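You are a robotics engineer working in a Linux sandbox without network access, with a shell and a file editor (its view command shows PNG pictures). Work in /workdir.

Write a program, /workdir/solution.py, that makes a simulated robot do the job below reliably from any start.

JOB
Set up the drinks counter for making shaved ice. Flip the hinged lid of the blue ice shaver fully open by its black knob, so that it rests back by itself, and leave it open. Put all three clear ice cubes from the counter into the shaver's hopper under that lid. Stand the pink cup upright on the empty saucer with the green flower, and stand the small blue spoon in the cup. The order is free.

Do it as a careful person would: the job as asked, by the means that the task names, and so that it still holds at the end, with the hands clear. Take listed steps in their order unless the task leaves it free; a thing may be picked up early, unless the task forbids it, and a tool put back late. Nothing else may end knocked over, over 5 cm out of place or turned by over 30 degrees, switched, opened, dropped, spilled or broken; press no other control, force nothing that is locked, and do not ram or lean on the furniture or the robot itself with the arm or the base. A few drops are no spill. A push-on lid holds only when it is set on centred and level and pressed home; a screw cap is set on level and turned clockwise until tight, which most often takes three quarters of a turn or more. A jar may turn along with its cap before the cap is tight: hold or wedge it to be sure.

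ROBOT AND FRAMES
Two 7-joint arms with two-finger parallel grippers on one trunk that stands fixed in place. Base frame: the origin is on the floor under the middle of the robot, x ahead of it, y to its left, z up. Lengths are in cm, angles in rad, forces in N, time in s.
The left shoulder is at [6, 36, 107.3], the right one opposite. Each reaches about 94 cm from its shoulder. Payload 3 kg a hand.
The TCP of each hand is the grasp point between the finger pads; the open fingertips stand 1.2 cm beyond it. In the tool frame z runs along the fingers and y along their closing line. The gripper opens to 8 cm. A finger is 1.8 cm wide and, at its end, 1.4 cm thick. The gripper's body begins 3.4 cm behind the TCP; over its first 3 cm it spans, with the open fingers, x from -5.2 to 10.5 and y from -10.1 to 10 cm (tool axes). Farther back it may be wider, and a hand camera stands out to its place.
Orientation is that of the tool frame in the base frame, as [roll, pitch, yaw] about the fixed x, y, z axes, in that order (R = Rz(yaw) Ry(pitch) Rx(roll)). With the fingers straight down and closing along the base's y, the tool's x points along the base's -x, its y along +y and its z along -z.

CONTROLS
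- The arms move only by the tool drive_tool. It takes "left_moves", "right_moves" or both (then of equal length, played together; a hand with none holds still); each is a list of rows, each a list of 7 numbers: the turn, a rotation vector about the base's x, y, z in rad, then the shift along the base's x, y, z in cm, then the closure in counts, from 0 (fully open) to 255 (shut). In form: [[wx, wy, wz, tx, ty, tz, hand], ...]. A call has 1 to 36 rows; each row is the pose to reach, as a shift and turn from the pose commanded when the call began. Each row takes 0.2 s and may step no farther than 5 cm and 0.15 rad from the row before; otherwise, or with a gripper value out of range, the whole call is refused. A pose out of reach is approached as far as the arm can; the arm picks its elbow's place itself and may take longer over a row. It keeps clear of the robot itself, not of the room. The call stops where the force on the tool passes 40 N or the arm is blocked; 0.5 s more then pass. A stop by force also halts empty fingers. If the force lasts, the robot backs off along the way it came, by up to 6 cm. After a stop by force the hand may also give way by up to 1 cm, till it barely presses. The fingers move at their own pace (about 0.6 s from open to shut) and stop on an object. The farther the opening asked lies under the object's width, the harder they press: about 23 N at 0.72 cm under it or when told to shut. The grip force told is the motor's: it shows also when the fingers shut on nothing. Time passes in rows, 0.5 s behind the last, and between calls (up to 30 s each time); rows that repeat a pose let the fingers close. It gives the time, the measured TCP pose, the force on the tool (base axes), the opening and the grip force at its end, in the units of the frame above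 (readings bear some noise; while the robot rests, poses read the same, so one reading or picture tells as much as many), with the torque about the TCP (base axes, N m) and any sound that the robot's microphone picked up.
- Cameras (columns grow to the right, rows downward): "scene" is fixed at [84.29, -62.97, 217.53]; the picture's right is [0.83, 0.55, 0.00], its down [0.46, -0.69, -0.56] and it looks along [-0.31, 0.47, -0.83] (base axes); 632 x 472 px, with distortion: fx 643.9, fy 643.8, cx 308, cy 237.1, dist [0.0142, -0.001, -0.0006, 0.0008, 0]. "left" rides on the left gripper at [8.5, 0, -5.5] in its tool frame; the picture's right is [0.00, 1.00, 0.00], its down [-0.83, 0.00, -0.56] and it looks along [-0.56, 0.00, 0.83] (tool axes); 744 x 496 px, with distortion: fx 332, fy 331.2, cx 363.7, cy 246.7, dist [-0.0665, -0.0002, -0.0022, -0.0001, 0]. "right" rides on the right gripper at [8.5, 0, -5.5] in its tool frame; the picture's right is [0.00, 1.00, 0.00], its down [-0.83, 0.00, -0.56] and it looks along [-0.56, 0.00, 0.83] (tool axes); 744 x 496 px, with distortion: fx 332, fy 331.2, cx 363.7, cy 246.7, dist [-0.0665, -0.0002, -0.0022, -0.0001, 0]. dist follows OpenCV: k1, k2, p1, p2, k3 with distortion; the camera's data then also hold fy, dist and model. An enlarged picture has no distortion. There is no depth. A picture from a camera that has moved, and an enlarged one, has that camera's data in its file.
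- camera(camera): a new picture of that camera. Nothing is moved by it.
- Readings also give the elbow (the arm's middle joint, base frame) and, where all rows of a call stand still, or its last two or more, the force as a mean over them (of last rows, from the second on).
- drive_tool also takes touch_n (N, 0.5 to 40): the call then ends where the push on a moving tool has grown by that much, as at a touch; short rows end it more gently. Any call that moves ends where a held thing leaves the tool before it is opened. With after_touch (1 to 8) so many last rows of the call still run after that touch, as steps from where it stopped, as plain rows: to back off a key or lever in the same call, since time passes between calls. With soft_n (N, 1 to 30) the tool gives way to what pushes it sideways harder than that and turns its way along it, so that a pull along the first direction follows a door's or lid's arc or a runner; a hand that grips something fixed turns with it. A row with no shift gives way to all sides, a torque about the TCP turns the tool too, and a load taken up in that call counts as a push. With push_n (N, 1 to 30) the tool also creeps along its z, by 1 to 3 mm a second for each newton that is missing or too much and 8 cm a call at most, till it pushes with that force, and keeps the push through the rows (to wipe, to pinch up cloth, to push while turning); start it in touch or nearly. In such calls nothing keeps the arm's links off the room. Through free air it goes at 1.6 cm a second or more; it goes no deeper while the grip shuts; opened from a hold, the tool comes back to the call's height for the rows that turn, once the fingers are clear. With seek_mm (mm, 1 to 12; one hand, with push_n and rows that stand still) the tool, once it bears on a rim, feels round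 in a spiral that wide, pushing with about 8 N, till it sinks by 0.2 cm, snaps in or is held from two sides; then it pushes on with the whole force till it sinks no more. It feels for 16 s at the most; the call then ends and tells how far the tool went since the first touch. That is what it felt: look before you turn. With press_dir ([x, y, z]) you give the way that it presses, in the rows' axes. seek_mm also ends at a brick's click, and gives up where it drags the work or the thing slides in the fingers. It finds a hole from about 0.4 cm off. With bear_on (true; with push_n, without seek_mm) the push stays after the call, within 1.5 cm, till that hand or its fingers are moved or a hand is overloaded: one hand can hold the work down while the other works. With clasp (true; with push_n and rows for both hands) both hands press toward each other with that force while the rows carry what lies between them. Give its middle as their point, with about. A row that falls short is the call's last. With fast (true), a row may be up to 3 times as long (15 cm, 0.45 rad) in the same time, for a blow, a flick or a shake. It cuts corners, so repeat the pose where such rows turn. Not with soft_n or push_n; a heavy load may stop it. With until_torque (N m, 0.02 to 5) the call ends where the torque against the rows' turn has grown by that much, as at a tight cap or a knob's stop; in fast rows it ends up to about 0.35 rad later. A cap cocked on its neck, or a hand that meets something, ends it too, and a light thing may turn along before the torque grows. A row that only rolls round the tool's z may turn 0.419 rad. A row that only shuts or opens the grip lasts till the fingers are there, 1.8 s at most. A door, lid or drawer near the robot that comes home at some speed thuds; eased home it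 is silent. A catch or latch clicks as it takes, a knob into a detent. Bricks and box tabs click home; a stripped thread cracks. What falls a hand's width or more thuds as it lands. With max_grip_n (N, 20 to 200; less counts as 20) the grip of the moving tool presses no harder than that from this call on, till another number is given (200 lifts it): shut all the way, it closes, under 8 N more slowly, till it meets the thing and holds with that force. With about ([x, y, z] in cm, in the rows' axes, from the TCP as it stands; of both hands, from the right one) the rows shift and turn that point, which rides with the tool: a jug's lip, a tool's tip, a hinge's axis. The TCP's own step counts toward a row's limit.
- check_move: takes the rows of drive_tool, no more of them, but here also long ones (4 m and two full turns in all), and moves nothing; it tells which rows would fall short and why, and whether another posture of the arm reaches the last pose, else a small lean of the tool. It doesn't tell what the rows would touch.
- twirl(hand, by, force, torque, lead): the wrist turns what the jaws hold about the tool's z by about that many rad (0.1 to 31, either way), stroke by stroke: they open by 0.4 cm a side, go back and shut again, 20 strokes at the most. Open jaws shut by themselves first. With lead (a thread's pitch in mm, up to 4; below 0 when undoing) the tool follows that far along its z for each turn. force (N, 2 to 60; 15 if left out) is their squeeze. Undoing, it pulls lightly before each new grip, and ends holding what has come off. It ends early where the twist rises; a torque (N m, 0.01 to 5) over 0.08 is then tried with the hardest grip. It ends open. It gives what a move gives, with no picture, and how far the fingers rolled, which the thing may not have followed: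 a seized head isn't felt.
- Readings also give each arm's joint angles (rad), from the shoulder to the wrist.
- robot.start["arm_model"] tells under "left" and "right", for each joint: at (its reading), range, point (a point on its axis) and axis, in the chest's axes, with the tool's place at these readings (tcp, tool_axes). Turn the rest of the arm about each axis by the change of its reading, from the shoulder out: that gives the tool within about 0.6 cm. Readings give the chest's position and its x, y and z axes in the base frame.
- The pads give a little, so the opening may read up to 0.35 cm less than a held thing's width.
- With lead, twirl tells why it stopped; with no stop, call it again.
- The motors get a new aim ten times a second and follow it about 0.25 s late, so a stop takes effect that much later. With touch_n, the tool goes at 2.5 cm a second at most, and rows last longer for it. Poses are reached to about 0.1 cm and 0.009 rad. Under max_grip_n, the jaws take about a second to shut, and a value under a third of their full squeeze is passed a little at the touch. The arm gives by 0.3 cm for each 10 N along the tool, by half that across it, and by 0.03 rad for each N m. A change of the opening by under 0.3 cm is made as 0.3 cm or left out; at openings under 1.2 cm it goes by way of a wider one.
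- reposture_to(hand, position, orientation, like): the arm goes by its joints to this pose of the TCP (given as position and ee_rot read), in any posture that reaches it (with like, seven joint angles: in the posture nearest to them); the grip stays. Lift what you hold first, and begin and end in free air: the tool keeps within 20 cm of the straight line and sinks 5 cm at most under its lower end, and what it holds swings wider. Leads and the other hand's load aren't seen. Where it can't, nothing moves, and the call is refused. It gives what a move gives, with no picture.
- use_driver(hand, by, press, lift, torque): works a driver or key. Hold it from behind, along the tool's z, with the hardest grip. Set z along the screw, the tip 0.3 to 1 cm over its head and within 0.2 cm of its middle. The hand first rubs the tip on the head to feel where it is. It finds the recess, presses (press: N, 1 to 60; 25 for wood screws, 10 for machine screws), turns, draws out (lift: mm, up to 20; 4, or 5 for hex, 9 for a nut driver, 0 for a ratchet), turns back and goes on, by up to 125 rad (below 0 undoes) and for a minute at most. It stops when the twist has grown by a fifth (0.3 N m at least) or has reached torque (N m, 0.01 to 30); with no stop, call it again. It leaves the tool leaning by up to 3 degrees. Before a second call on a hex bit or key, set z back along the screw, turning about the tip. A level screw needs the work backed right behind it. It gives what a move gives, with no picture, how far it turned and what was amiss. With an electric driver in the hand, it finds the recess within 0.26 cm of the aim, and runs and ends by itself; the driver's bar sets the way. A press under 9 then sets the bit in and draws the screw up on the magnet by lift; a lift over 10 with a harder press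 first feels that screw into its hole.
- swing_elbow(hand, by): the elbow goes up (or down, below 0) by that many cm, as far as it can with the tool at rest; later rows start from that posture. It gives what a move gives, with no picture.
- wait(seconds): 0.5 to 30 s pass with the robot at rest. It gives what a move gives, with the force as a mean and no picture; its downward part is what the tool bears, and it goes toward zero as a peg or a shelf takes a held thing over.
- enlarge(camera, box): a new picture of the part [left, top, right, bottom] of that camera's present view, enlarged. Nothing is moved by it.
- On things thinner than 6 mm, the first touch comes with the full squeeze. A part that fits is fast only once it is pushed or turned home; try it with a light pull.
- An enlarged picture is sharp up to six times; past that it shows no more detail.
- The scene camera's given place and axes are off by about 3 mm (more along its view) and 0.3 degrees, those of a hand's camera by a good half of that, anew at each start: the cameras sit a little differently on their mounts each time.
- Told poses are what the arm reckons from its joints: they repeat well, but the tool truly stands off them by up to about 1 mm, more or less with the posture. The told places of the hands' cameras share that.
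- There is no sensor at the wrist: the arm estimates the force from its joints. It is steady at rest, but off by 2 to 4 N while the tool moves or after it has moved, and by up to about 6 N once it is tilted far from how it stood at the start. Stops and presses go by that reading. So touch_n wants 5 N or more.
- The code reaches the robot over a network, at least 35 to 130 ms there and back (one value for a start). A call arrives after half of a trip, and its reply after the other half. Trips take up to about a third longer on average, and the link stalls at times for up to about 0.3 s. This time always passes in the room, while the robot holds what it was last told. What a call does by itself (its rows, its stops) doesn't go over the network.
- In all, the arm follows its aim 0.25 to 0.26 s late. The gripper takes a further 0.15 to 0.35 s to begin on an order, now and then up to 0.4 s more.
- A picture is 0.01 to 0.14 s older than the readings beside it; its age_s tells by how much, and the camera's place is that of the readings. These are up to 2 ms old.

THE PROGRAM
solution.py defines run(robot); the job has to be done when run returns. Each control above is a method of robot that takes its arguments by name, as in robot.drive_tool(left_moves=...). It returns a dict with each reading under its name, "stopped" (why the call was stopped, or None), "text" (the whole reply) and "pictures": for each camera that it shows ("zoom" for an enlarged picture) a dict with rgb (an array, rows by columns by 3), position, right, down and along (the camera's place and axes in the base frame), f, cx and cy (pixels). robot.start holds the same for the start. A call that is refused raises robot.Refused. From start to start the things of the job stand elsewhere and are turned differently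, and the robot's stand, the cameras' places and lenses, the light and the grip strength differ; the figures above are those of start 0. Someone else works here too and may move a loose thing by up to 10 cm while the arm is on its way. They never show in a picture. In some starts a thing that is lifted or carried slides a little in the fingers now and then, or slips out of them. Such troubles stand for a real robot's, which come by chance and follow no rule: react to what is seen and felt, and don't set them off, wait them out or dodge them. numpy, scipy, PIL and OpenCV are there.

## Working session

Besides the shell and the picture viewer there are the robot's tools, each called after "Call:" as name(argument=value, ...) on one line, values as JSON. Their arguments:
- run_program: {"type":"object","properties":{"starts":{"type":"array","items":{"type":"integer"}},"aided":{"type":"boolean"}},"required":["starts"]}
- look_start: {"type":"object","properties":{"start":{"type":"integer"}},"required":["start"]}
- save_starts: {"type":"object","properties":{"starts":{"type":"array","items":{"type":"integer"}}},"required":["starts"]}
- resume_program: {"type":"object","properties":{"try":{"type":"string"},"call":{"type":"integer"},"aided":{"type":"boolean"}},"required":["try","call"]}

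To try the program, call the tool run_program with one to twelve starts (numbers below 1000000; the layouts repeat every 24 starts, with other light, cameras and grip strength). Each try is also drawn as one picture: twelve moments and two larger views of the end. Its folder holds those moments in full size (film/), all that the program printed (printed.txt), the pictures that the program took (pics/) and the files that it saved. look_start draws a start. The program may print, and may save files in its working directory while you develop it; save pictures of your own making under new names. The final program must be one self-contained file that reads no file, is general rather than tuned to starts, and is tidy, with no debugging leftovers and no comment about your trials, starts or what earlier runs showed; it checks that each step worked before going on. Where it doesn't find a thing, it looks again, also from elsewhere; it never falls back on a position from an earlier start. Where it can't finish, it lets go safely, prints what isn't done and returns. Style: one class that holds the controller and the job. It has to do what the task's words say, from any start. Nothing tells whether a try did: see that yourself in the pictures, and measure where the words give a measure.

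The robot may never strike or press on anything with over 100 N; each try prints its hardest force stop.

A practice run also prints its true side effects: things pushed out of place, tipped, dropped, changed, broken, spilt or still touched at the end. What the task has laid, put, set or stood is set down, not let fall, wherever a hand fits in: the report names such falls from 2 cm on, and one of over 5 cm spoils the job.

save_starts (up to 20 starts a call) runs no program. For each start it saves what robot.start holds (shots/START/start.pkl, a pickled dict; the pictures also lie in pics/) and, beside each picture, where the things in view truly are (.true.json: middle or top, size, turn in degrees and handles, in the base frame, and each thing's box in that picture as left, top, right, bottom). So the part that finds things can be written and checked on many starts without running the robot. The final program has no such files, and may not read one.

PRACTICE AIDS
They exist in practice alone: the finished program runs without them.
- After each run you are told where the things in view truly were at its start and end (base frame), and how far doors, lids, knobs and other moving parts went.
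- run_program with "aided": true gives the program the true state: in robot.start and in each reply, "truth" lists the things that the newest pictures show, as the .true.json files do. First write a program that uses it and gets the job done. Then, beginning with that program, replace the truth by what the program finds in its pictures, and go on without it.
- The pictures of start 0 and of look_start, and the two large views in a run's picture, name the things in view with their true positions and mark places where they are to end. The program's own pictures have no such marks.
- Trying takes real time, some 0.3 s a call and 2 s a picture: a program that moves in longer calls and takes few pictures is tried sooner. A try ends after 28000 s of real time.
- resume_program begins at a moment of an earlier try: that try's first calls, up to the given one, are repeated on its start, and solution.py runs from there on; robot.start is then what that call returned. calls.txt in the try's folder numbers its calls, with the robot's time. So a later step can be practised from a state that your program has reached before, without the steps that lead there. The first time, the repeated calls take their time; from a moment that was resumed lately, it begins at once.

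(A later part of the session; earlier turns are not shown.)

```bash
        lid = np.pad(angles, ((0, 0), (3, 4)), "edge")
        cost = 0.12 * (LID_OPEN - last) + 1.0 * (last < LID_OPEN) + 0.004 * np.abs(bearing) + 0.3 * (flip > 0)
        balls = hand_balls(KNOB_WIDTH + 1.5)
        ends = gaps(placed(placed(balls[:, :3], *compose(inverse(self.lid_frame(last)), (away, path[1][:, -1]))),
                           *self.shaver), balls[:, 3], [self.lid_plate(0.0)])
        keep = ends > 1.2
        balls[:, 3] += 0.25
        plan = self.choose(HANDS, (path[0][keep], path[1][keep]), cost[keep], balls, self.solids(without=["lid"]),
                           margin=0.2, lid=lid[keep])
        return plan and dict(plan, last=last[keep][plan["index"]])

    def swing_lid(self):
        plan = self.plan_swing()
        hand, positions, axes = self.begin(plan, KNOB_WIDTH + 1.8)
        self.move(hand, positions[1:4], axes[1:4], 1.7, touch_n=8)
        if self.grip(hand, KNOB_WIDTH - 0.4) < KNOB_WIDTH - 0.25:
            raise RuntimeError("the fingers did not close on the knob")
        self.move(hand, positions[4:16], axes[4:16], 1.5)
        self.glide(hand, positions[16:18], axes[16:18], 1.0, touch_n=8)
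        self.lid = plan["last"]
        self.grip(hand, KNOB_WIDTH + 1.5)
        self.move(hand, positions[18:], axes[18:], 1.5)

    def plan_press(self):
        """A stroke that lays the shut fingertips against the lid and eases it back onto its stop."""
        radius, across, pitch, bearing, roll = combinations([7.5, 9.0], [-2, 0, 2], [35, 50, 65, 80], [-35, -15, 0, 15, 35],
                                                            [-90, -45, 0, 45, 90, 180])
        axes = self.shaver[1] @ turn(UP, bearing) @ turn(LEFT, -pitch) @ turn(UP, roll) @ FINGERS_DOWN
        angles = np.linspace(self.lid - 22, LID_OPEN + 1, 8)
        origins, frames = self.lid_frame(angles)
        normals = frames[:, :, 2]
        balls = hand_balls(0.0)
        foremost = np.einsum("nij,pj,mi->nmp", axes, balls[balls[:, 2] > 1, :3], normals).max(-1)
        touch = np.c_[HINGE[0] - radius, across, np.full(len(radius), 26.05)]
        positions = origins + apply(frames, touch[:, None]) - (foremost[..., None] + 0.001) * normals
        path = positions, np.repeat(axes[:, None], len(angles), 1)
        cost = 0.01 * np.abs(pitch - 65) + 0.1 * np.abs(across) + 0.003 * np.abs(roll)
        return self.choose(HANDS, path, cost, balls, self.solids(without=["lid"]),
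                           lid=np.tile(np.maximum(angles, self.lid), (len(cost), 1)))

    def press_lid_back(self):
        hand, positions, axes = self.begin(self.plan_press(), 0.0)
        self.glide(hand, positions[1:], axes[1:], 0.8, touch_n=6)
        self.lid = LID_OPEN
        self.move(hand, positions[0], axes[0], 2.0)

    # ---------------------------------------------------------------- the ice

    def load_ice(self):
        """Puts one more cube into the hopper."""
        if self.lid < LID_OPEN - 10:
            raise RuntimeError("the lid is not open")
        if not self.cubes:
            self.search_cubes()
            if self.loaded == CUBES:
                return
        shape = as_balls(cube_corners())
        level = np.array([0.0, 0.0, 0.55]), turn(LEFT, -15.0) @ FINGERS_DOWN
        trial = {hand: self.plan_release(hand, level, 4.0) for hand in HANDS}
        good = [hand for hand in HANDS if trial[hand] and trial[hand]["fall"] < 2]
        good = good or [hand for hand in HANDS if trial[hand]]
        hand = self.take("cube", lambda: self.plan_cube_grasp(good) or self.plan_cube_grasp(HANDS),
                         self.look_again_at_cube, (2.2, 3.2), shape)
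        if hand not in good:
            self.put_aside(hand, self.shaver[0] - 22 * AHEAD + 8 * LEFT)
            return
        plan = self.plan_release(hand, self.load[hand]["grasp"], 4.5)
        try:
            _, positions, axes = self.begin(plan)
        finally:
            self.check_hold(hand)
        self.glide(hand, positions[-1], axes[-1], 1.5, touch_n=6)
        self.check_hold(hand)
        height = placed(cube_corners(), *self.held_frame(hand))[:, 2].min() - COUNTER - HOPPER_FLOOR
        if height > 3.4:
            self.carry(hand, positions[0], axes[0], 1.5)
            raise RuntimeError("the cube did not get down into the hopper")
        frame = self.let_go(hand, self.width(hand) + 0.6)
        self.loaded += 1
        self.in_hopper.append((np.r_[frame[0][:2], COUNTER + HOPPER_FLOOR + CUBE_HALF[2]], levelled(frame[1])))
        self.move(hand, positions[0], axes[0], 1.5)
        self.inspect_hopper()

    def plan_cube_grasp(self, hands):
        """The best grasp on any cube that lies about: across two faces, leaning as need be."""
        face, twist, pitch, roll, steep = combinations([0, 90, 180, 270], [0, -14, 14], np.arange(-60, 61, 10),
                                                       [0, -12, 12], [0, 1])
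        in_cube = turn(UP, face + twist) @ turn(AHEAD, roll) @ turn(LEFT, pitch) @ FINGERS_DOWN
        cost = (pitch / 40) ** 2 + np.abs(twist) / 10 + np.abs(roll) / 7 + 0.2 * steep
        for opening in (5.0, 4.1):
            plans = []
            for cube in self.cubes:
                at, axes = compose(cube, (-0.55 * in_cube[..., 2], in_cube))
                above = at + 7.5 * unit(steep[:, None] * 1.5 * UP - axes[..., 2])
                others = [box(-CUBE_HALF, CUBE_HALF, *c) for c in self.cubes if c is not cube]
                plan = self.choose(hands, stroke([(above, axes), (at, axes)], [4]), cost, hand_balls(opening),
                                   self.solids(without=["cubes"]) + others, floor=COUNTER + 0.15)
                if plan:
                    there_and_back = {key: np.r_[plan[key], plan[key][-2::-1]] for key in ("positions", "axes")}
                    plans.append(dict(plan, frame=cube, opening=opening, grasp=4, lifted=8, **there_and_back))
                    if plan["cost"] < 2.5 and cube is self.cubes[0]:
                        break
            if plans:
                best = min(plans, key=lambda plan: plan["cost"])
                self.cubes.sort(key=lambda cube: cube is not best["frame"])
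                return best
        return None

    def plan_release(self, hand, grasp, most_fall):
        """A stroke that lowers a held cube as deep into the hopper as the hand will go."""
        count, draw = 1500, self.random.uniform
        bearing, flip = draw(-55, 55, count), 180.0 * (draw(0, 1, count) < 0.3)
        lean = turn(AHEAD, draw(-5, 5, count)) @ turn(LEFT, -draw(-8, 38, count))
        axes = self.shaver[1] @ turn(UP, bearing) @ lean @ turn(UP, flip) @ FINGERS_DOWN
        cube_at, cube_axes = inverse(grasp)
        corners = placed(cube_corners(), cube_at, cube_axes)
        balls = np.r_[hand_balls(2 * CUBE_HALF[0] + 0.6), as_balls(corners, -0.1)]
        spot = draw(-3.1, 3.1, (count, 1)) * heading(bearing) + draw(-0.8, 0.8, (count, 1)) * heading(bearing + 90)
        lowest = self.shaver[0] + spot @ self.shaver[1].T - apply(axes, cube_at)
        lowest[:, 2] = COUNTER + HOPPER_FLOOR - placed(corners, np.zeros(3), axes)[..., 2].min(1)
        falls = np.arange(most_fall, 0.4, -0.25)
        points = placed(balls[:, :3], lowest[:, None] + falls[:, None] * UP, axes[:, None])
        clear = np.logical_and.accumulate(gaps(points, balls[:, 3], self.solids(), cap=1.0) > 0.37, axis=1)
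        fall = falls[np.maximum(clear.sum(1) - 1, 0)]
        low = lowest + fall[:, None] * UP
        middle = low + apply(axes, cube_at)
        crowd = sum(np.clip(3.6 - np.linalg.norm(middle[:, :2] - other[:2], axis=1), 0, 1.5) for other, _ in self.in_hopper)
        tipped = 1 - np.abs((axes @ cube_axes)[:, 2]).max(1)
        cost = 0.3 * fall + 3 * np.maximum(fall - 1.6, 0) + 1.5 * crowd + 3 * tipped - 0.15 * spot[:, 0]
        keep = np.flatnonzero(clear[:, 0])
        if not len(keep):
            return None
        path = stroke([(lowest[keep] + 8.5 * UP, axes[keep]), (low[keep], axes[keep])], [6])
        plan = self.choose([hand], path, cost[keep], balls, self.solids())
        return plan and dict(plan, fall=fall[keep[plan["index"]]])

    # ---------------------------------------------------------------- the cup

    def cup_is_set(self):
        return (self.cup is not None and self.saucer is not None and self.cup[1][2, 2] > 0.98
                and np.linalg.norm(self.cup[0][:2] - self.saucer[:2]) < 1.5)

    def plan_cup_grasp(self):
        """A pinch of the cup's wall from which the cup can be carried to the saucer."""
        slope = np.degrees(np.arctan2(CUP_RIM - CUP_FOOT, CUP_HEIGHT))
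        bearing, flip, pitch, swing, bend, height = combinations(np.arange(0, 360, 20), [0, 180], [0, -25, 25],
                                                                 np.arange(-120, 121, 30), [0, 8, 16], [4, 9])
        wall = turn(UP, bearing) @ turn(AHEAD, -slope)
        grasp = (apply(wall, -1.6 * UP) + apply(turn(UP, bearing), np.array([0, CUP_RIM - 0.15, CUP_HEIGHT])),
                 wall @ turn(LEFT, pitch) @ turn(UP, flip) @ FINGERS_DOWN)
        keys = self.carry_keys(self.cup, grasp, self.saucer + SAUCER_WELL * UP, swing, bend, height)
        at, axes = keys[0]
        path = stroke([(at + 7 * compose(self.cup, (at, wall))[1][..., 2], axes)] + keys, [3, 2, 10, 10, 3])
        cost = np.abs(pitch) / 25 + 0.004 * np.abs(swing) + 0.04 * bend + 0.2 * height
        rim = np.r_[circle(CUP_RIM, CUP_HEIGHT, 12), circle(CUP_FOOT, 0, 8)]
        solids = self.solids(without=["cup", "saucer"])
        carried = placed(rim, *compose(path, inverse((grasp[0][:, None], grasp[1][:, None]))))[:, 5:]
        cost = np.where(gaps(carried, 0.0, solids, cap=1.0).min(1) > 0.5, cost, cost + 50)
        plan = self.choose(HANDS, path, cost, hand_balls(3.0), solids)
        return plan and dict(plan, frame=self.cup, opening=3.0, grasp=3, lifted=5)

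    def set_cup(self):
        self.find_tableware(self.overview())
        if self.cup_is_set():
            return
        shape = as_balls(np.r_[circle(CUP_RIM, CUP_HEIGHT, 16), circle(4.1, 3.3, 12), circle(CUP_FOOT, 0, 12)])
        hand = self.take("cup", self.plan_cup_grasp, self.look_again_at_cup, (0.1, 1.2), shape)
        for _ in range(4):
            aimed_at = self.saucer
            position, axes = self.bring_over(hand, (aimed_at + SAUCER_WELL * UP)[None], np.zeros(1), without=["saucer"])
            self.look_at_cup_and_saucer(hand)
            if np.linalg.norm(self.saucer - aimed_at) < 2 and self.held_frame(hand)[1][2, 2] > 0.95:
                break
        else:
            raise RuntimeError("the saucer does not stay where it was seen")
        upright = self.saucer + SAUCER_WELL * UP, levelled(self.held_frame(hand)[1])
        position, axes = compose(upright, self.load[hand]["grasp"])
        self.carry(hand, np.r_[position[:2], self.aim[hand][0][2]], axes, 1.0)
        self.cup = self.set_down(hand, position, axes, 3.0)
        self.inspect_cup()
        if not self.cup_is_set():
            raise RuntimeError("the cup does not stand in the middle of the saucer")

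    # ---------------------------------------------------------------- the spoon

    def spoon_is_in_cup(self):
        return (self.spoon is not None and self.cup is not None and self.spoon[1][2, 0] < -0.5
                and np.linalg.norm(self.spoon[0][:2] - self.cup[0][:2]) < CUP_RIM)

    def spoon_in_cup(self, bearing, slope, out, lift):
        """The spoon's frame with its tip so far out from the middle of the cup's floor and so high over it."""
        axes = turn(UP, bearing) @ turn(LEFT, slope)
        return self.cup[0] + (CUP_FLOOR + lift) * UP + out * heading(bearing) - SPOON_HALF * axes[..., 0], axes

    def plan_stand(self, hand, grasp):
        """A stroke that lowers the held spoon, bowl first, to just above where it will lean in the cup."""
        bearing = np.arange(0, 360, 10.0)
        keys = [compose(self.spoon_in_cup(bearing, 45.0, out, lift), grasp) for out, lift in ((1, 9), (1.7, 2), (2.2, 0.3))]
        at, axes = keys[-1]
        path = stroke(keys + [(at + 6 * unit(UP - axes[..., 2]), axes)], [3, 2, 3])
        return self.choose([hand], path, np.zeros(len(bearing)), hand_balls(2.6), self.solids(without=["spoon"]))

    def plan_spoon_grasp(self):
        """A pinch of the spoon's handle with which it can then be stood in the cup."""
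        along, lean, flip = combinations([-3.5, -4.5], [0, 12, 25, 38, -15, -30], [0, 180])
        in_spoon = turn(LEFT, -lean) @ turn(UP, flip) @ FINGERS_DOWN
        tips = placed(np.array([[-0.9, 0, 1.2], [0.9, 0, 1.2]]), np.zeros(3), in_spoon)
        lowest = tips[np.arange(len(tips)), tips[..., 2].argmin(1)]
        grasp = along[:, None] * AHEAD - 0.2 * UP - lowest * [np.all(lean == 0), 0, 1], in_spoon
        at, axes = compose(self.spoon, grasp)
        path = stroke([(at + 8 * unit(UP - axes[..., 2]), axes), (at + 1.2 * UP, axes), (at, axes), (at + 6 * UP, axes)], [3, 1, 3])
        plans = []
        for hand, i in itertools.product(HANDS, range(len(lean))):
            if plans and along[i] != along[0]:
                continue
            cost = np.array([abs(lean[i] - 8) / 25])
            plan = self.choose([hand], (path[0][i:i + 1], path[1][i:i + 1]), cost, hand_balls(2.8),
                               self.solids(without=["spoon"]), floor=COUNTER - 0.3)
            if plan:
                plans.append(plan | {"own": (grasp[0][i], grasp[1][i])})
        plans.sort(key=lambda plan: plan["cost"])
        for plan in plans:
            if self.plan_stand(plan["hand"], plan["own"]):
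                return dict(plan, frame=self.spoon, opening=2.8, grasp=4, lifted=7)
        return dict(plans[0], frame=self.spoon, opening=2.8, grasp=4, lifted=7) if plans else None

    def stand_spoon(self):
        self.find_tableware(self.overview())
        if not self.cup_is_set():
            raise RuntimeError("the cup is not on the saucer")
        if self.spoon_is_in_cup():
            return
        shape = np.array([[x, 0, 0.3, 0.5] for x in np.arange(-6.5, 6.6, 1.0)] + [[5, y, 0, 0.2] for y in (-1.2, 1.2)])
        hand = self.take("spoon", self.plan_spoon_grasp, self.look_again_at_spoon, (0.3, 1.4), shape, feel_counter=True)
        for _ in range(4):
            plan = self.plan_stand(hand, self.load[hand]["grasp"])
            if plan is None:
                self.put_aside(hand, self.cup[0] - 22 * LEFT)
                return
            try:
                _, positions, axes = self.begin(plan)
            finally:
                self.check_hold(hand)
            if self.look_at_spoon_and_cup(hand) < 0.4:
                break
        self.glide(hand, positions[1:6], axes[1:6], 1.2, touch_n=6)
        self.check_hold(hand)
        tip = placed(SPOON_HALF * AHEAD[None], *self.held_frame(hand))[0]
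        if tip[2] > self.cup[0][2] + 2.5:
            self.carry(hand, positions[0], axes[0], 1.5)
            raise RuntimeError("the spoon did not get down into the cup")
        self.spoon = self.let_go(hand, 2.6)
        self.move(hand, positions[6:], axes[6:], 1.5)
        self.inspect_cup()
        if not self.spoon_is_in_cup():
            raise RuntimeError("the spoon does not stand in the cup")

    # ---------------------------------------------------------------- the job

    def parts(self):
        """The parts of the job: what each is called, whether it holds now, and the step that works on it."""
        return [("the lid is fully open", self.lid >= LID_OPEN - 3, self.open_lid),
                ("all ice cubes are in the hopper", self.loaded >= CUBES, self.load_ice),
                ("the cup stands on the saucer", self.cup_is_set(), self.set_cup),
                ("the spoon stands in the cup", self.spoon_is_in_cup(), self.stand_spoon)]

    def attempt(self, step):
        """Runs a step; after a setback, frees the hands. Tells whether the step went through."""
        try:
            step()
            return True
        except (RuntimeError, self.robot.Refused) as setback:
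            print("Setback: %s." % setback)
        for hand in HANDS:
            try:
                self.free(hand)
            except (RuntimeError, self.robot.Refused) as setback:
                print("Setback while freeing the %s hand: %s." % (hand, setback))
        return False

    def free(self, hand):
        """Sets down what the hand holds and takes it out into the open."""
        if self.load[hand] is None and self.reading[hand + "_grip_force"] > 3:
            self.grip(hand, min(OPEN, self.width(hand) + 1.5))
        self.back_off(hand)
        if self.load[hand] is not None:
            self.put_aside(hand, self.held_frame(hand)[0])

    def clear_hands(self):
        for hand in HANDS:
            self.free(hand)
            self.park(hand)

    def run(self):
        if any(self.attempt(self.survey) for _ in range(3)):
            setbacks = [0] * len(self.parts())
            for _ in range(40):
                open_parts = [(setbacks[i] // 2, i, step) for i, (_, done, step) in enumerate(self.parts())
                              if not done and setbacks[i] < 8]
                if open_parts:
                    _, i, step = min(open_parts)
                    setbacks[i] += not self.attempt(step)
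                    continue
                self.attempt(self.final_look)
                if all(done or failed >= 8 for (_, done, _), failed in zip(self.parts(), setbacks)):
                    break
        self.attempt(self.clear_hands)
        for name, done, _ in self.parts():
            print(("Done: %s." if done else "NOT DONE: %s.") % name)


def run(robot):
    ShavedIceSetup(robot).run()
E
cat > p3_look.py <<'E'
    # ---------------------------------------------------------------- looking

    def shoot(self, camera, around=None, radius=None):
        """A new picture; with a point and a radius, an enlarged one of that much of the view."""
        if around is None:
            return self.robot.camera(camera=camera)["pictures"][camera]
        lens = dict(self.robot.start["pictures"][camera])
        if camera in HANDS:
            lens["position"], axes = compose(self.pose(camera), (CAMERA_AT, CAMERA_AXES))
            lens["right"], lens["down"], lens["along"] = axes.T
        middle, depth = project(lens, around)
        size = np.array(lens["rgb"].shape[1::-1])
        if depth < 5 or np.any(middle < 0) or np.any(middle > size):
            return None
        half = size / 2 * np.clip(lens["f"] * radius / depth / (size[1] / 2), 1 / 6, 0.95)
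        middle = np.clip(middle, half, size - 1 - half)
        corners = [int(value) for value in np.r_[middle - half, middle + half]]
        return self.robot.enlarge(camera=camera, box=corners)["pictures"]["zoom"]

    def view_from(self, target, distance, bearings, elevations, cost_of=None, hands=HANDS):
        """Brings a hand's camera to where it has a free sight of the target. Gives the hand."""
        bearing, elevation, top, spin = combinations(bearings, elevations, [-1, 1], [0, -45, 45])
        outward = apply(turn(UP, bearing) @ turn(LEFT, elevation), -AHEAD)
        eye = target + distance * outward
        picture_top = apply(turn(outward, spin), top[:, None] * apply(turn(UP, bearing) @ turn(LEFT, elevation), UP))
        position, axes = viewpoint(eye, target, picture_top)
        sight = target + np.linspace(8, distance, 12)[:, None] * outward[:, None]
        cost = np.abs(elevation - elevations[0]) / 20 + np.abs(bearing - bearings[0]) / 60 + np.abs(spin) / 90
        cost += 5 * np.maximum(2.5 - gaps(sight, 0.0, self.solids(without=["hopper", "cubes"])), 0)
        plan = self.choose(hands, (position[:, None], axes[:, None]), cost, hand_balls(OPEN), self.solids(), margin=2.5)
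        return self.begin(plan)[0]

E
cat > p1_vision.py <<'E'
def project(view, points):
    """Pixel coordinates of points in a picture, and their depths."""
    way = np.asarray(points, float) - view["position"]
    depth = way @ view["along"]
    x, y = way @ view["right"] / np.maximum(depth, 0.1), way @ view["down"] / np.maximum(depth, 0.1)
    k1, k2, p1, p2, k3 = view.get("dist", np.zeros(5))
    square = np.minimum(x * x + y * y, 3.0)
    scale = 1 + square * (k1 + square * (k2 + square * k3))
    x, y = x * scale + 2 * p1 * x * y + p2 * (square + 2 * x * x), y * scale + 2 * p2 * x * y + p1 * (square + 2 * y * y)
    return np.stack([view["f"] * x + view["cx"], view.get("fy", view["f"]) * y + view["cy"]], -1), depth


E
cat > aided.py <<'E'


import pickle, time
class Aided(ShavedIceSetup):
    """dev only: truth instead of vision; takes the pictures the final program would take"""
    n=0
    def shoot(self,camera,around=None,radius=None,tag=''):
        r=self.robot; 
        class Tap:
            start=r.start
            def camera(s,**k): s.rep=r.camera(**k); return s.rep
            def enlarge(s,**k): s.rep=r.enlarge(**k); return s.rep
        t=Tap(); self.robot=t
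        try: v=super().shoot(camera,around,radius)
        finally: self.robot=r
        if v is not None:
            self.truth=t.rep['truth']; self.n+=1
            if not getattr(r,'fake',False):
                pickle.dump(dict(view={k:(x if k!='rgb' else cv2.imencode('.png',x)[1]) for k,x in v.items()},truth=self.truth,tag=tag,camera=camera,joints={h:self.joints(h) for h in HANDS},poses={h:self.pose(h) for h in HANDS},widths={h:self.width(h) for h in HANDS},load=dict(self.load),t=self.reading['t']),open('shot%03d_%s_%s.pkl'%(self.n,tag,camera),'wb'))
        return v
    def things(self,name,src=None): return [t for t in (src or self.truth) if t['name']==name and 'centre' in t]
    def absorb(self,src=None):
        held=[l['name'] for l in self.load.values() if l]
        for t in self.things('ice shaver lid',src):
            self.shaver=(np.array(t['pivot'])-HINGE,np.eye(3)); self.lid=t['now']
            self.grater=(self.shaver[0]+[4,38,0],np.eye(3))
        for t in self.things('sundae cup',src):
            if 'cup' not in held: self.cup=(np.array(t['centre'])-3.3*UP,turn(LEFT,float(t['tilt'])))
        for t in self.things('talavera saucer',src):
            if t['centre'][1]<self.shaver[0][1]+50: self.saucer=np.r_[t['centre'][:2],COUNTER]
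        for t in self.things('enamel spoon',src):
            if 'spoon' not in held: self.spoon=(np.array(t['centre']),turn(UP,t['yaw'])@turn(LEFT,float(t['tilt'])))
    def absorb_cubes(self,src=None,near=None):
        for t in self.things('ice cube',src):
            c=np.array(t['centre'])
            if c[2]>95: continue
            self.cubes=[k for k in self.cubes if np.linalg.norm(k[0]-c)>2.5]+[(c,turn(UP,t['yaw']))]
    def survey(self):
        self.absorb(self.robot.start['truth']); self.absorb_cubes(self.robot.start['truth'])
        x=self.shaver[0][0]; self.end=self.shaver[0][1]-22
        self.front=x-28.5 if abs(x/5-round(x/5))<0.01 and x<67 else {74.7:31.5,69.7:31.5,74.3:31.5,68.6:26.5,70.0:36.5,63.5:21.5,68.2:26.5,69.4:26.5,78.8:36.5,78.0:36.5,68.9:26.5}[round(x,1)]
        for hand,eye in (('right',[50,-20,141.]),('left',[56,15,141.])):
            p,a=viewpoint(np.array(eye),np.array(eye)-50*UP,AHEAD)
            plan=self.choose([hand],(p[None,None],a[None,None]),np.zeros(1),hand_balls(OPEN),self.solids())
            self.travel(hand,plan['joints'][0])
        for c in HANDS:
            self.shoot(c,tag='top'); self.absorb(); self.absorb_cubes()
        self.shoot('left',np.array([66,12,90.]),20,tag='topzoom')
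        self.first=True
    def overview(self): return [self.shoot(c,tag='over') for c in ('scene',)+tuple(h for h in HANDS if np.abs(self.joints(h)-self.parked[h]).max()<0.1)]
    def find_tableware(self,views): self.absorb()
    def inspect_shaver(self):
        h=self.view_from(self.shaver[0]+26*UP,30,[35,15,55,-35,-15],[40,30,55]); self.shoot(h,tag='shaver'); self.absorb()
        self.shoot(self.other(h),self.shaver[0]+26*UP,16,tag='shaverfar'); self.absorb(); print('  lid',self.lid)
    def inspect_hopper(self):
        h=self.view_from(self.shaver[0]+22*UP,20,[0,-25,25],[70,60,80,50]); self.shoot(h,self.shaver[0]+22*UP,8,tag='hopper'); self.absorb()
        self.in_hopper=[(np.array(t['centre']),turn(UP,t['yaw'])) for t in self.things('ice cube') if t['centre'][2]>108]
        print('  hopper',[np.round(c-self.shaver[0],1) for c,_ in self.in_hopper])
    def search_cubes(self):
        for h in HANDS: self.park(h)
        for c in ('scene',)+HANDS: self.shoot(c,tag='search'); self.absorb_cubes()
        if not self.cubes: raise RuntimeError('no cube')
    def look_again_at_cube(self,hand,frame):
        self.shoot(hand,tag='cubeclose'); self.cubes=[c for c in self.cubes if c is not frame]; self.absorb(); self.absorb_cubes()
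        self.cubes.sort(key=lambda c:np.linalg.norm(c[0]-frame[0]))
        if not self.cubes: raise RuntimeError('cube gone')
        return np.linalg.norm(self.cubes[0][0]-frame[0])
    def look_again_at_cup(self,hand,frame):
        self.shoot(hand,tag='cupclose'); self.absorb(); return np.linalg.norm(self.cup[0]-frame[0])
    def look_again_at_spoon(self,hand,frame):
        self.shoot(hand,tag='spoonclose'); self.absorb(); return np.linalg.norm(self.spoon[0]-frame[0])
    def look_at_cup_and_saucer(self,hand):
        self.shoot(hand,tag='cupheld'); self.absorb(); self.shoot(self.other(hand),self.saucer+5*UP,14,tag='cupheldfar'); self.absorb()
        print('  cup held',np.round(self.held_frame(hand)[0]+3.3*UP,1),[(t['centre'],t['tilt']) for t in self.things('sundae cup')])
    def look_at_spoon_and_cup(self,hand):
        was=self.cup[0]; f=self.held_frame(hand)
        self.shoot(hand,tag='spoonheld'); self.absorb(); self.shoot('scene',f[0]-4*UP,14,tag='spoonheldfar'); self.shoot(self.other(hand),f[0]-4*UP,14,tag='spoonheldfar'); self.absorb()
        print('  spoon held',np.round(f[0],1),[(t['centre'],t['tilt']) for t in self.things('enamel spoon')])
        return np.linalg.norm(self.cup[0]-was)
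    def inspect_cup(self):
        h=self.view_from(self.cup[0]+5*UP,24,[0,-40,40,-80,80],[70,60,50]); self.shoot(h,tag='cupdone'); self.absorb()
    def final_look(self):
        self.clear_hands(); self.overview(); self.absorb()
    def choose(self,*a,**k):
        t=time.process_time(); p=super().choose(*a,**k)
        import inspect
        if time.process_time()-t>0.25 or p is None: print('   choose',inspect.stack()[1][3],a[0],len(a[2]),'%.1fs'%(time.process_time()-t),p and (p['hand'],round(float(p['cost']),2),np.round(p['joints'][0],1).tolist()))
        return p
    def route(self,hand,goal):
        t=time.process_time(); r=super().route(hand,goal)
        if len(r)>1: print('   route',hand,len(r),'%.1fs'%(time.process_time()-t))
        return r
    def plan_swing(self):
        p=super().plan_swing(); print('  swing to',p and round(p['last'])); return p
    def plan_release(self,*a):
        p=super().plan_release(*a); print('  release',a[0],p and p['fall']); return p
    def attempt(self,step):
        print('STEP',step.__name__,self.reading['t']); return super().attempt(step)
    def settle(self,hand,reply,position,axes):
        ok=super().settle(hand,reply,position,axes)
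        extra=[l for l in reply['text'].split('\n') if l.startswith('heard')]
        if not ok or extra: print('   settle',reply['t'],hand,str(reply['stopped'])[:90],np.round(position,1),reply[hand+'_position'],reply[hand+'_contact_force'],reply[hand+'_grip_width'],extra)
        return ok
def run(robot):
    Aided(robot).run()
E
cat > ../build.sh <<'E'
#!/bin/bash
cd /workdir/src; cat p0_head.py p1_vision.py p2_arm.py p3_look.py p4_job.py $@ > /workdir/solution.py
E
chmod +x ../build.sh; cat > ../fake.py <<'E'
import os; os.environ['OMP_NUM_THREADS']='1'; os.environ['OPENBLAS_NUM_THREADS']='1'
import sys,json,pickle,copy,time,numpy as np
import solution as S
from scipy.spatial.transform import Rotation as Rot
class Fake:
    fake=True
    class Refused(Exception): pass
    def __init__(s,n):
        s.start=pickle.load(open(f'shots/{n}/start.pkl','rb')); T={}
        for c in('scene','left','right'):
            for t in json.load(open(f'shots/{n}/pics/000_{c}.true.json'))['things']:
                if 'centre' in t: T[(t['name'],tuple(t['centre']))]=t
        s.truth=list(T.values()); s.start['truth']=s.truth; s.r=dict(s.start); s.held={}; s.calls=0
        s.q={h:np.array(s.start[h+'_joint angles']) for h in S.HANDS}
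    def bind(s,j): s.j=j; s.cmd={h:j.links(h,s.q[h])[2] for h in S.HANDS}
    def reply(s):
        s.calls+=1; r=dict(s.r); r['truth']=s.truth; r['text']=''; r['stopped']=None
        for h in S.HANDS:
            p,R=s.j.links(h,s.q[h])[2]; r[h+'_position']=p.round(2).tolist(); r[h+'_ee_rot']=Rot.from_matrix(R).as_euler('xyz').tolist(); r[h+'_joint angles']=s.q[h].tolist()
            if h in s.held:
                t,loc=s.held[h]
                if t['name']=='ice shaver lid':
                    d=p+0.3*R[:,2]-t['pivot']; t['now']=float(np.degrees(np.arctan2(d[2],-d[0]))%360-14.9)
                else: t['centre']=(p+R@loc).round(1).tolist()
            l=[t for t in s.truth if t['name']=='ice shaver lid'][0]; d=p+1.2*R[:,2]-l['pivot']
            if l['now']>60 and r[h+'_grip_width']<0.1 and np.linalg.norm(d)<12 and np.degrees(np.arctan2(d[2],-d[0]))>100: l['now']=110
        return r
    def drive_tool(s,**k):
        h='left' if 'left_moves' in k else 'right'; rows=np.array(k[h+'_moves']); p0,R0=s.cmd[h]
        d=np.diff(np.r_[np.zeros((1,7)),rows],axis=0)
        assert len(rows)<=36 and np.linalg.norm(d[:,3:6],axis=1).max()<=5
        Rs=Rot.from_rotvec(np.r_[np.zeros((1,3)),rows[:,:3]]); assert (Rs[1:]*Rs[:-1].inv()).magnitude().max()<=0.15
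        for r in rows:
            p,R=p0+r[3:6],Rot.from_rotvec(r[:3]).as_matrix()@R0; q,ok=s.j.solve(h,s.q[h],p,R,8); s.q[h]=q
            if 'touch_n' in k and s.j.load[h] is None and S.placed(np.array([[-.9,0,1.2],[.9,0,1.2]]),p,R)[:,2].min()<89.95: p=p+[0,0,90-S.placed(np.array([[-.9,0,1.2],[.9,0,1.2]]),p,R)[:,2].min()]; s.q[h]=s.j.solve(h,q,p,R,8)[0]; break
        s.cmd[h]=s.j.links(h,s.q[h])[2]; s.r['t']=round(s.r['t']+0.6+0.2*len(rows),1)
        w=8*(1-rows[-1,6]/255); s.r[h+'_grip_force']=0
        if h in s.held and w>s.r[h+'_grip_width']:
            t,_=s.held.pop(h)
            if t['name']=='ice cube': t['centre'][2]=111.7 if t['centre'][2]>105 else 91.3
            if t['name']=='enamel spoon': t['tilt']=42 if t['centre'][2]>93 else 0
            if t['name']=='sundae cup': t['centre'][2]=94.3
        if h not in s.held and w<s.r[h+'_grip_width']-0.1 and w<2:
            for t in s.truth:
                c=np.array(t['handles'][0] if 'handles' in t else t['centre']); rad={'ice cube':1.5,'sundae cup':5.5,'enamel spoon':5.5,'ice shaver lid':1}.get(t['name'],0)
                if np.linalg.norm(c-p)<rad and (t['name']!='sundae cup' or p[2]>93.5) and (t['name']!='enamel spoon' or p[2]<92): s.held[h]=(t,R.T@(np.array(t['centre'])-p)); s.r[h+'_grip_width']={'ice cube':2.76,'sundae cup':.3,'enamel spoon':.8,'ice shaver lid':2.16}[t['name']]; break
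        if h not in s.held: s.r[h+'_grip_width']=w
        return s.reply()
    def reposture_to(s,hand,position,orientation,like):
        s.r['t']=round(s.r['t']+0.8+np.abs(s.q[hand]-like).max()/0.75,1); s.q[hand]=np.array(like); s.cmd[hand]=s.j.links(hand,s.q[hand])[2]; return s.reply()
    def camera(s,camera): s.calls+=1; return dict(truth=s.truth,pictures=s.start['pictures'])
    def enlarge(s,camera,box): s.calls+=1; return dict(truth=s.truth,pictures={'zoom':s.start['pictures'][camera]})
for n in sys.argv[1:]:
    print('=====',n); f=Fake(int(n)); j=S.Aided(f); f.bind(j); t=time.process_time(); j.run(); print('=====',n,'robot time',f.r['t'],'calls',f.calls,'cpu',round(time.process_time()-t))
E
cd ..; ./build.sh aided.py; python3 fake.py 0
```

```text
===== 0
STEP survey 0.0
STEP open_lid 9.7
  lid -0.0
   choose plan_swing ('left', 'right') 10346 0.9s ('right', 0.82, [0.5, -0.1, -0.0, 1.9, 0.1, 1.2, -0.4])
  swing to 110
   route right 2 0.0s
  lid 109.90837703904204
STEP load_ice 33.7
  release left 1.5
  release right 1.0
   route right 2 0.0s
  release right 1.5
   route right 3 0.1s
  hopper [array([ 0.2,  0.2, 21.7])]
STEP load_ice 52.8
  release left 1.0
  release right 1.5
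   route right 2 0.0s
  release right 1.25
   route right 2 0.0s
  hopper [array([ 0.2,  0.2, 21.7]), array([-2.3, -0.4, 21.7])]
STEP load_ice 72.7
  release left 2.0
  release right 1.5
   route right 2 0.0s
  release right 1.75
   route right 2 0.0s
  hopper [array([ 0.2,  0.2, 21.7]), array([-2.3, -0.4, 21.7]), array([ 1.8, -0.6, 21.7])]
STEP set_cup 89.7
   choose plan_cup_grasp ('left', 'right') 5832 2.5s ('right', 52.74, [0.1, -0.2, -0.0, 2.5, 0.3, 0.8, 0.2])
   route right 4 0.0s
   choose plan_cup_grasp ('left', 'right') 5832 2.2s ('right', 52.48, [0.1, -0.2, -0.0, 2.5, 0.3, 0.8, 0.2])
  cup held [48.5 30.  97.3] [([48.5, 30.0, 97.3], 0)]
   route right 2 0.1s
STEP stand_spoon 117.9
   choose plan_spoon_grasp ['left'] 1 0.0s None
   choose plan_spoon_grasp ['right'] 1 0.0s None
   choose plan_spoon_grasp ['right'] 1 0.0s None
   choose plan_stand ['left'] 36 0.0s None
   choose plan_stand ['left'] 36 0.0s None
   choose plan_stand ['left'] 36 0.0s None
   choose plan_stand ['right'] 36 0.0s None
   choose plan_stand ['left'] 36 0.0s None
   choose plan_stand ['left'] 36 0.0s None
   choose plan_stand ['right'] 36 0.0s None
   choose plan_stand ['right'] 36 0.0s None
   choose plan_stand ['left'] 36 0.0s None
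   choose plan_stand ['right'] 36 0.0s None
   choose plan_stand ['left'] 36 0.0s None
   choose plan_stand ['right'] 36 0.0s None
   choose plan_stand ['right'] 36 0.0s None
   choose plan_stand ['left'] 36 0.0s None
   route left 3 0.0s
   choose plan_spoon_grasp ['left'] 1 0.0s None
   choose plan_spoon_grasp ['right'] 1 0.0s None
   choose plan_spoon_grasp ['right'] 1 0.0s None
   choose plan_stand ['left'] 36 0.0s None
   choose plan_stand ['left'] 36 0.0s None
   choose plan_stand ['left'] 36 0.0s None
   choose plan_stand ['right'] 36 0.0s None
   choose plan_stand ['left'] 36 0.0s None
Setback: the fingers did not close on the spoon.
STEP stand_spoon 132.9
   choose plan_spoon_grasp ['left'] 1 0.0s None
   choose plan_spoon_grasp ['right'] 1 0.0s None
   choose plan_spoon_grasp ['right'] 1 0.0s None
   choose plan_stand ['left'] 36 0.0s None
   choose plan_stand ['left'] 36 0.0s None
   choose plan_stand ['left'] 36 0.0s None
   choose plan_stand ['right'] 36 0.0s None
   choose plan_stand ['left'] 36 0.0s None
   choose plan_spoon_grasp ['left'] 1 0.0s None
   choose plan_spoon_grasp ['right'] 1 0.0s None
   choose plan_spoon_grasp ['right'] 1 0.0s None
   choose plan_stand ['left'] 36 0.0s None
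   choose plan_stand ['left'] 36 0.0s None
   choose plan_stand ['left'] 36 0.0s None
   choose plan_stand ['right'] 36 0.0s None
   choose plan_stand ['left'] 36 0.0s None
Setback: the fingers did not close on the spoon.
STEP stand_spoon 142.3
   choose plan_spoon_grasp ['left'] 1 0.0s None
   choose plan_spoon_grasp ['right'] 1 0.0s None
   choose plan_spoon_grasp ['right'] 1 0.0s None
   choose plan_stand ['left'] 36 0.0s None
   choose plan_stand ['left'] 36 0.0s None
   choose plan_stand ['left'] 36 0.0s None
   choose plan_stand ['right'] 36 0.0s None
   choose plan_stand ['left'] 36 0.0s None
   choose plan_spoon_grasp ['left'] 1 0.0s None
   choose plan_spoon_grasp ['right'] 1 0.0s None
   choose plan_spoon_grasp ['right'] 1 0.0s None
   choose plan_stand ['left'] 36 0.0s None
   choose plan_stand ['left'] 36 0.0s None
   choose plan_stand ['left'] 36 0.0s None
   choose plan_stand ['right'] 36 0.0s None
   choose plan_stand ['left'] 36 0.0s None
Setback: the fingers did not close on the spoon.
STEP stand_spoon 151.7
   choose plan_spoon_grasp ['left'] 1 0.0s None
   choose plan_spoon_grasp ['right'] 1 0.0s None
   choose plan_spoon_grasp ['right'] 1 0.0s None
   choose plan_stand ['left'] 36 0.0s None
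   choose plan_stand ['left'] 36 0.0s None
   choose plan_stand ['left'] 36 0.0s None
   choose plan_stand ['right'] 36 0.0s None
   choose plan_stand ['left'] 36 0.0s None
   choose plan_spoon_grasp ['left'] 1 0.0s None
   choose plan_spoon_grasp ['right'] 1 0.0s None
   choose plan_spoon_grasp ['right'] 1 0.0s None
   choose plan_stand ['left'] 36 0.0s None
   choose plan_stand ['left'] 36 0.0s None
   choose plan_stand ['left'] 36 0.0s None
   choose plan_stand ['right'] 36 0.0s None
Setback: the fingers did not close on the spoon.
STEP stand_spoon 161.1
   choose plan_spoon_grasp ['left'] 1 0.0s None
   choose plan_spoon_grasp ['right'] 1 0.0s None
   choose plan_spoon_grasp ['right'] 1 0.0s None
   choose plan_stand ['left'] 36 0.0s None
   choose plan_stand ['left'] 36 0.0s None
   choose plan_stand ['left'] 36 0.0s None
   choose plan_stand ['right'] 36 0.0s None
   choose plan_stand ['left'] 36 0.0s None
   choose plan_spoon_grasp ['left'] 1 0.0s None
   choose plan_spoon_grasp ['right'] 1 0.0s None
   choose plan_spoon_grasp ['right'] 1 0.0s None
   choose plan_stand ['left'] 36 0.0s None
   choose plan_stand ['left'] 36 0.0s None
   choose plan_stand ['left'] 36 0.0s None
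   choose plan_stand ['right'] 36 0.0s None
Setback: the fingers did not close on the spoon.
STEP stand_spoon 170.5
   choose plan_spoon_grasp ['left'] 1 0.0s None
   choose plan_spoon_grasp ['right'] 1 0.0s None
   choose plan_spoon_grasp ['right'] 1 0.0s None
   choose plan_stand ['left'] 36 0.0s None
   choose plan_stand ['left'] 36 0.0s None
   choose plan_stand ['left'] 36 0.0s None
   choose plan_stand ['right'] 36 0.0s None
   choose plan_spoon_grasp ['left'] 1 0.0s None
   choose plan_spoon_grasp ['right'] 1 0.0s None
   choose plan_spoon_grasp ['right'] 1 0.0s None
   choose plan_stand ['left'] 36 0.0s None
   choose plan_stand ['left'] 36 0.0s None
   choose plan_stand ['left'] 36 0.0s None
   choose plan_stand ['right'] 36 0.0s None
Setback: the fingers did not close on the spoon.
STEP stand_spoon 179.9
   choose plan_spoon_grasp ['left'] 1 0.0s None
   choose plan_spoon_grasp ['right'] 1 0.0s None
   choose plan_spoon_grasp ['right'] 1 0.0s None
   choose plan_stand ['left'] 36 0.0s None
   choose plan_stand ['left'] 36 0.0s None
   choose plan_stand ['left'] 36 0.0s None
   choose plan_stand ['right'] 36 0.0s None
   choose plan_spoon_grasp ['left'] 1 0.0s None
   choose plan_spoon_grasp ['right'] 1 0.0s None
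   choose plan_spoon_grasp ['right'] 1 0.0s None
   choose plan_stand ['left'] 36 0.0s None
   choose plan_stand ['left'] 36 0.0s None
   choose plan_stand ['left'] 36 0.0s None
   choose plan_stand ['right'] 36 0.0s None
Setback: the fingers did not close on the spoon.
STEP stand_spoon 189.3
   choose plan_spoon_grasp ['left'] 1 0.0s None
   choose plan_spoon_grasp ['right'] 1 0.0s None
   choose plan_spoon_grasp ['right'] 1 0.0s None
   choose plan_stand ['left'] 36 0.0s None
   choose plan_stand ['left'] 36 0.0s None
   choose plan_stand ['left'] 36 0.0s None
   choose plan_stand ['right'] 36 0.0s None
   choose plan_spoon_grasp ['left'] 1 0.0s None
   choose plan_spoon_grasp ['right'] 1 0.0s None
   choose plan_spoon_grasp ['right'] 1 0.0s None
   choose plan_stand ['left'] 36 0.0s None
   choose plan_stand ['left'] 36 0.0s None
   choose plan_stand ['left'] 36 0.0s None
   choose plan_stand ['right'] 36 0.0s None
Setback: the fingers did not close on the spoon.
STEP final_look 198.7
   route left 2 0.0s
STEP clear_hands 204.0
Done: the lid is fully open.
Done: all ice cubes are in the hopper.
Done: the cup stands on the saucer.
NOT DONE: the spoon stands in the cup.
===== 0 robot time 204.0 calls 187 cpu 17
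```

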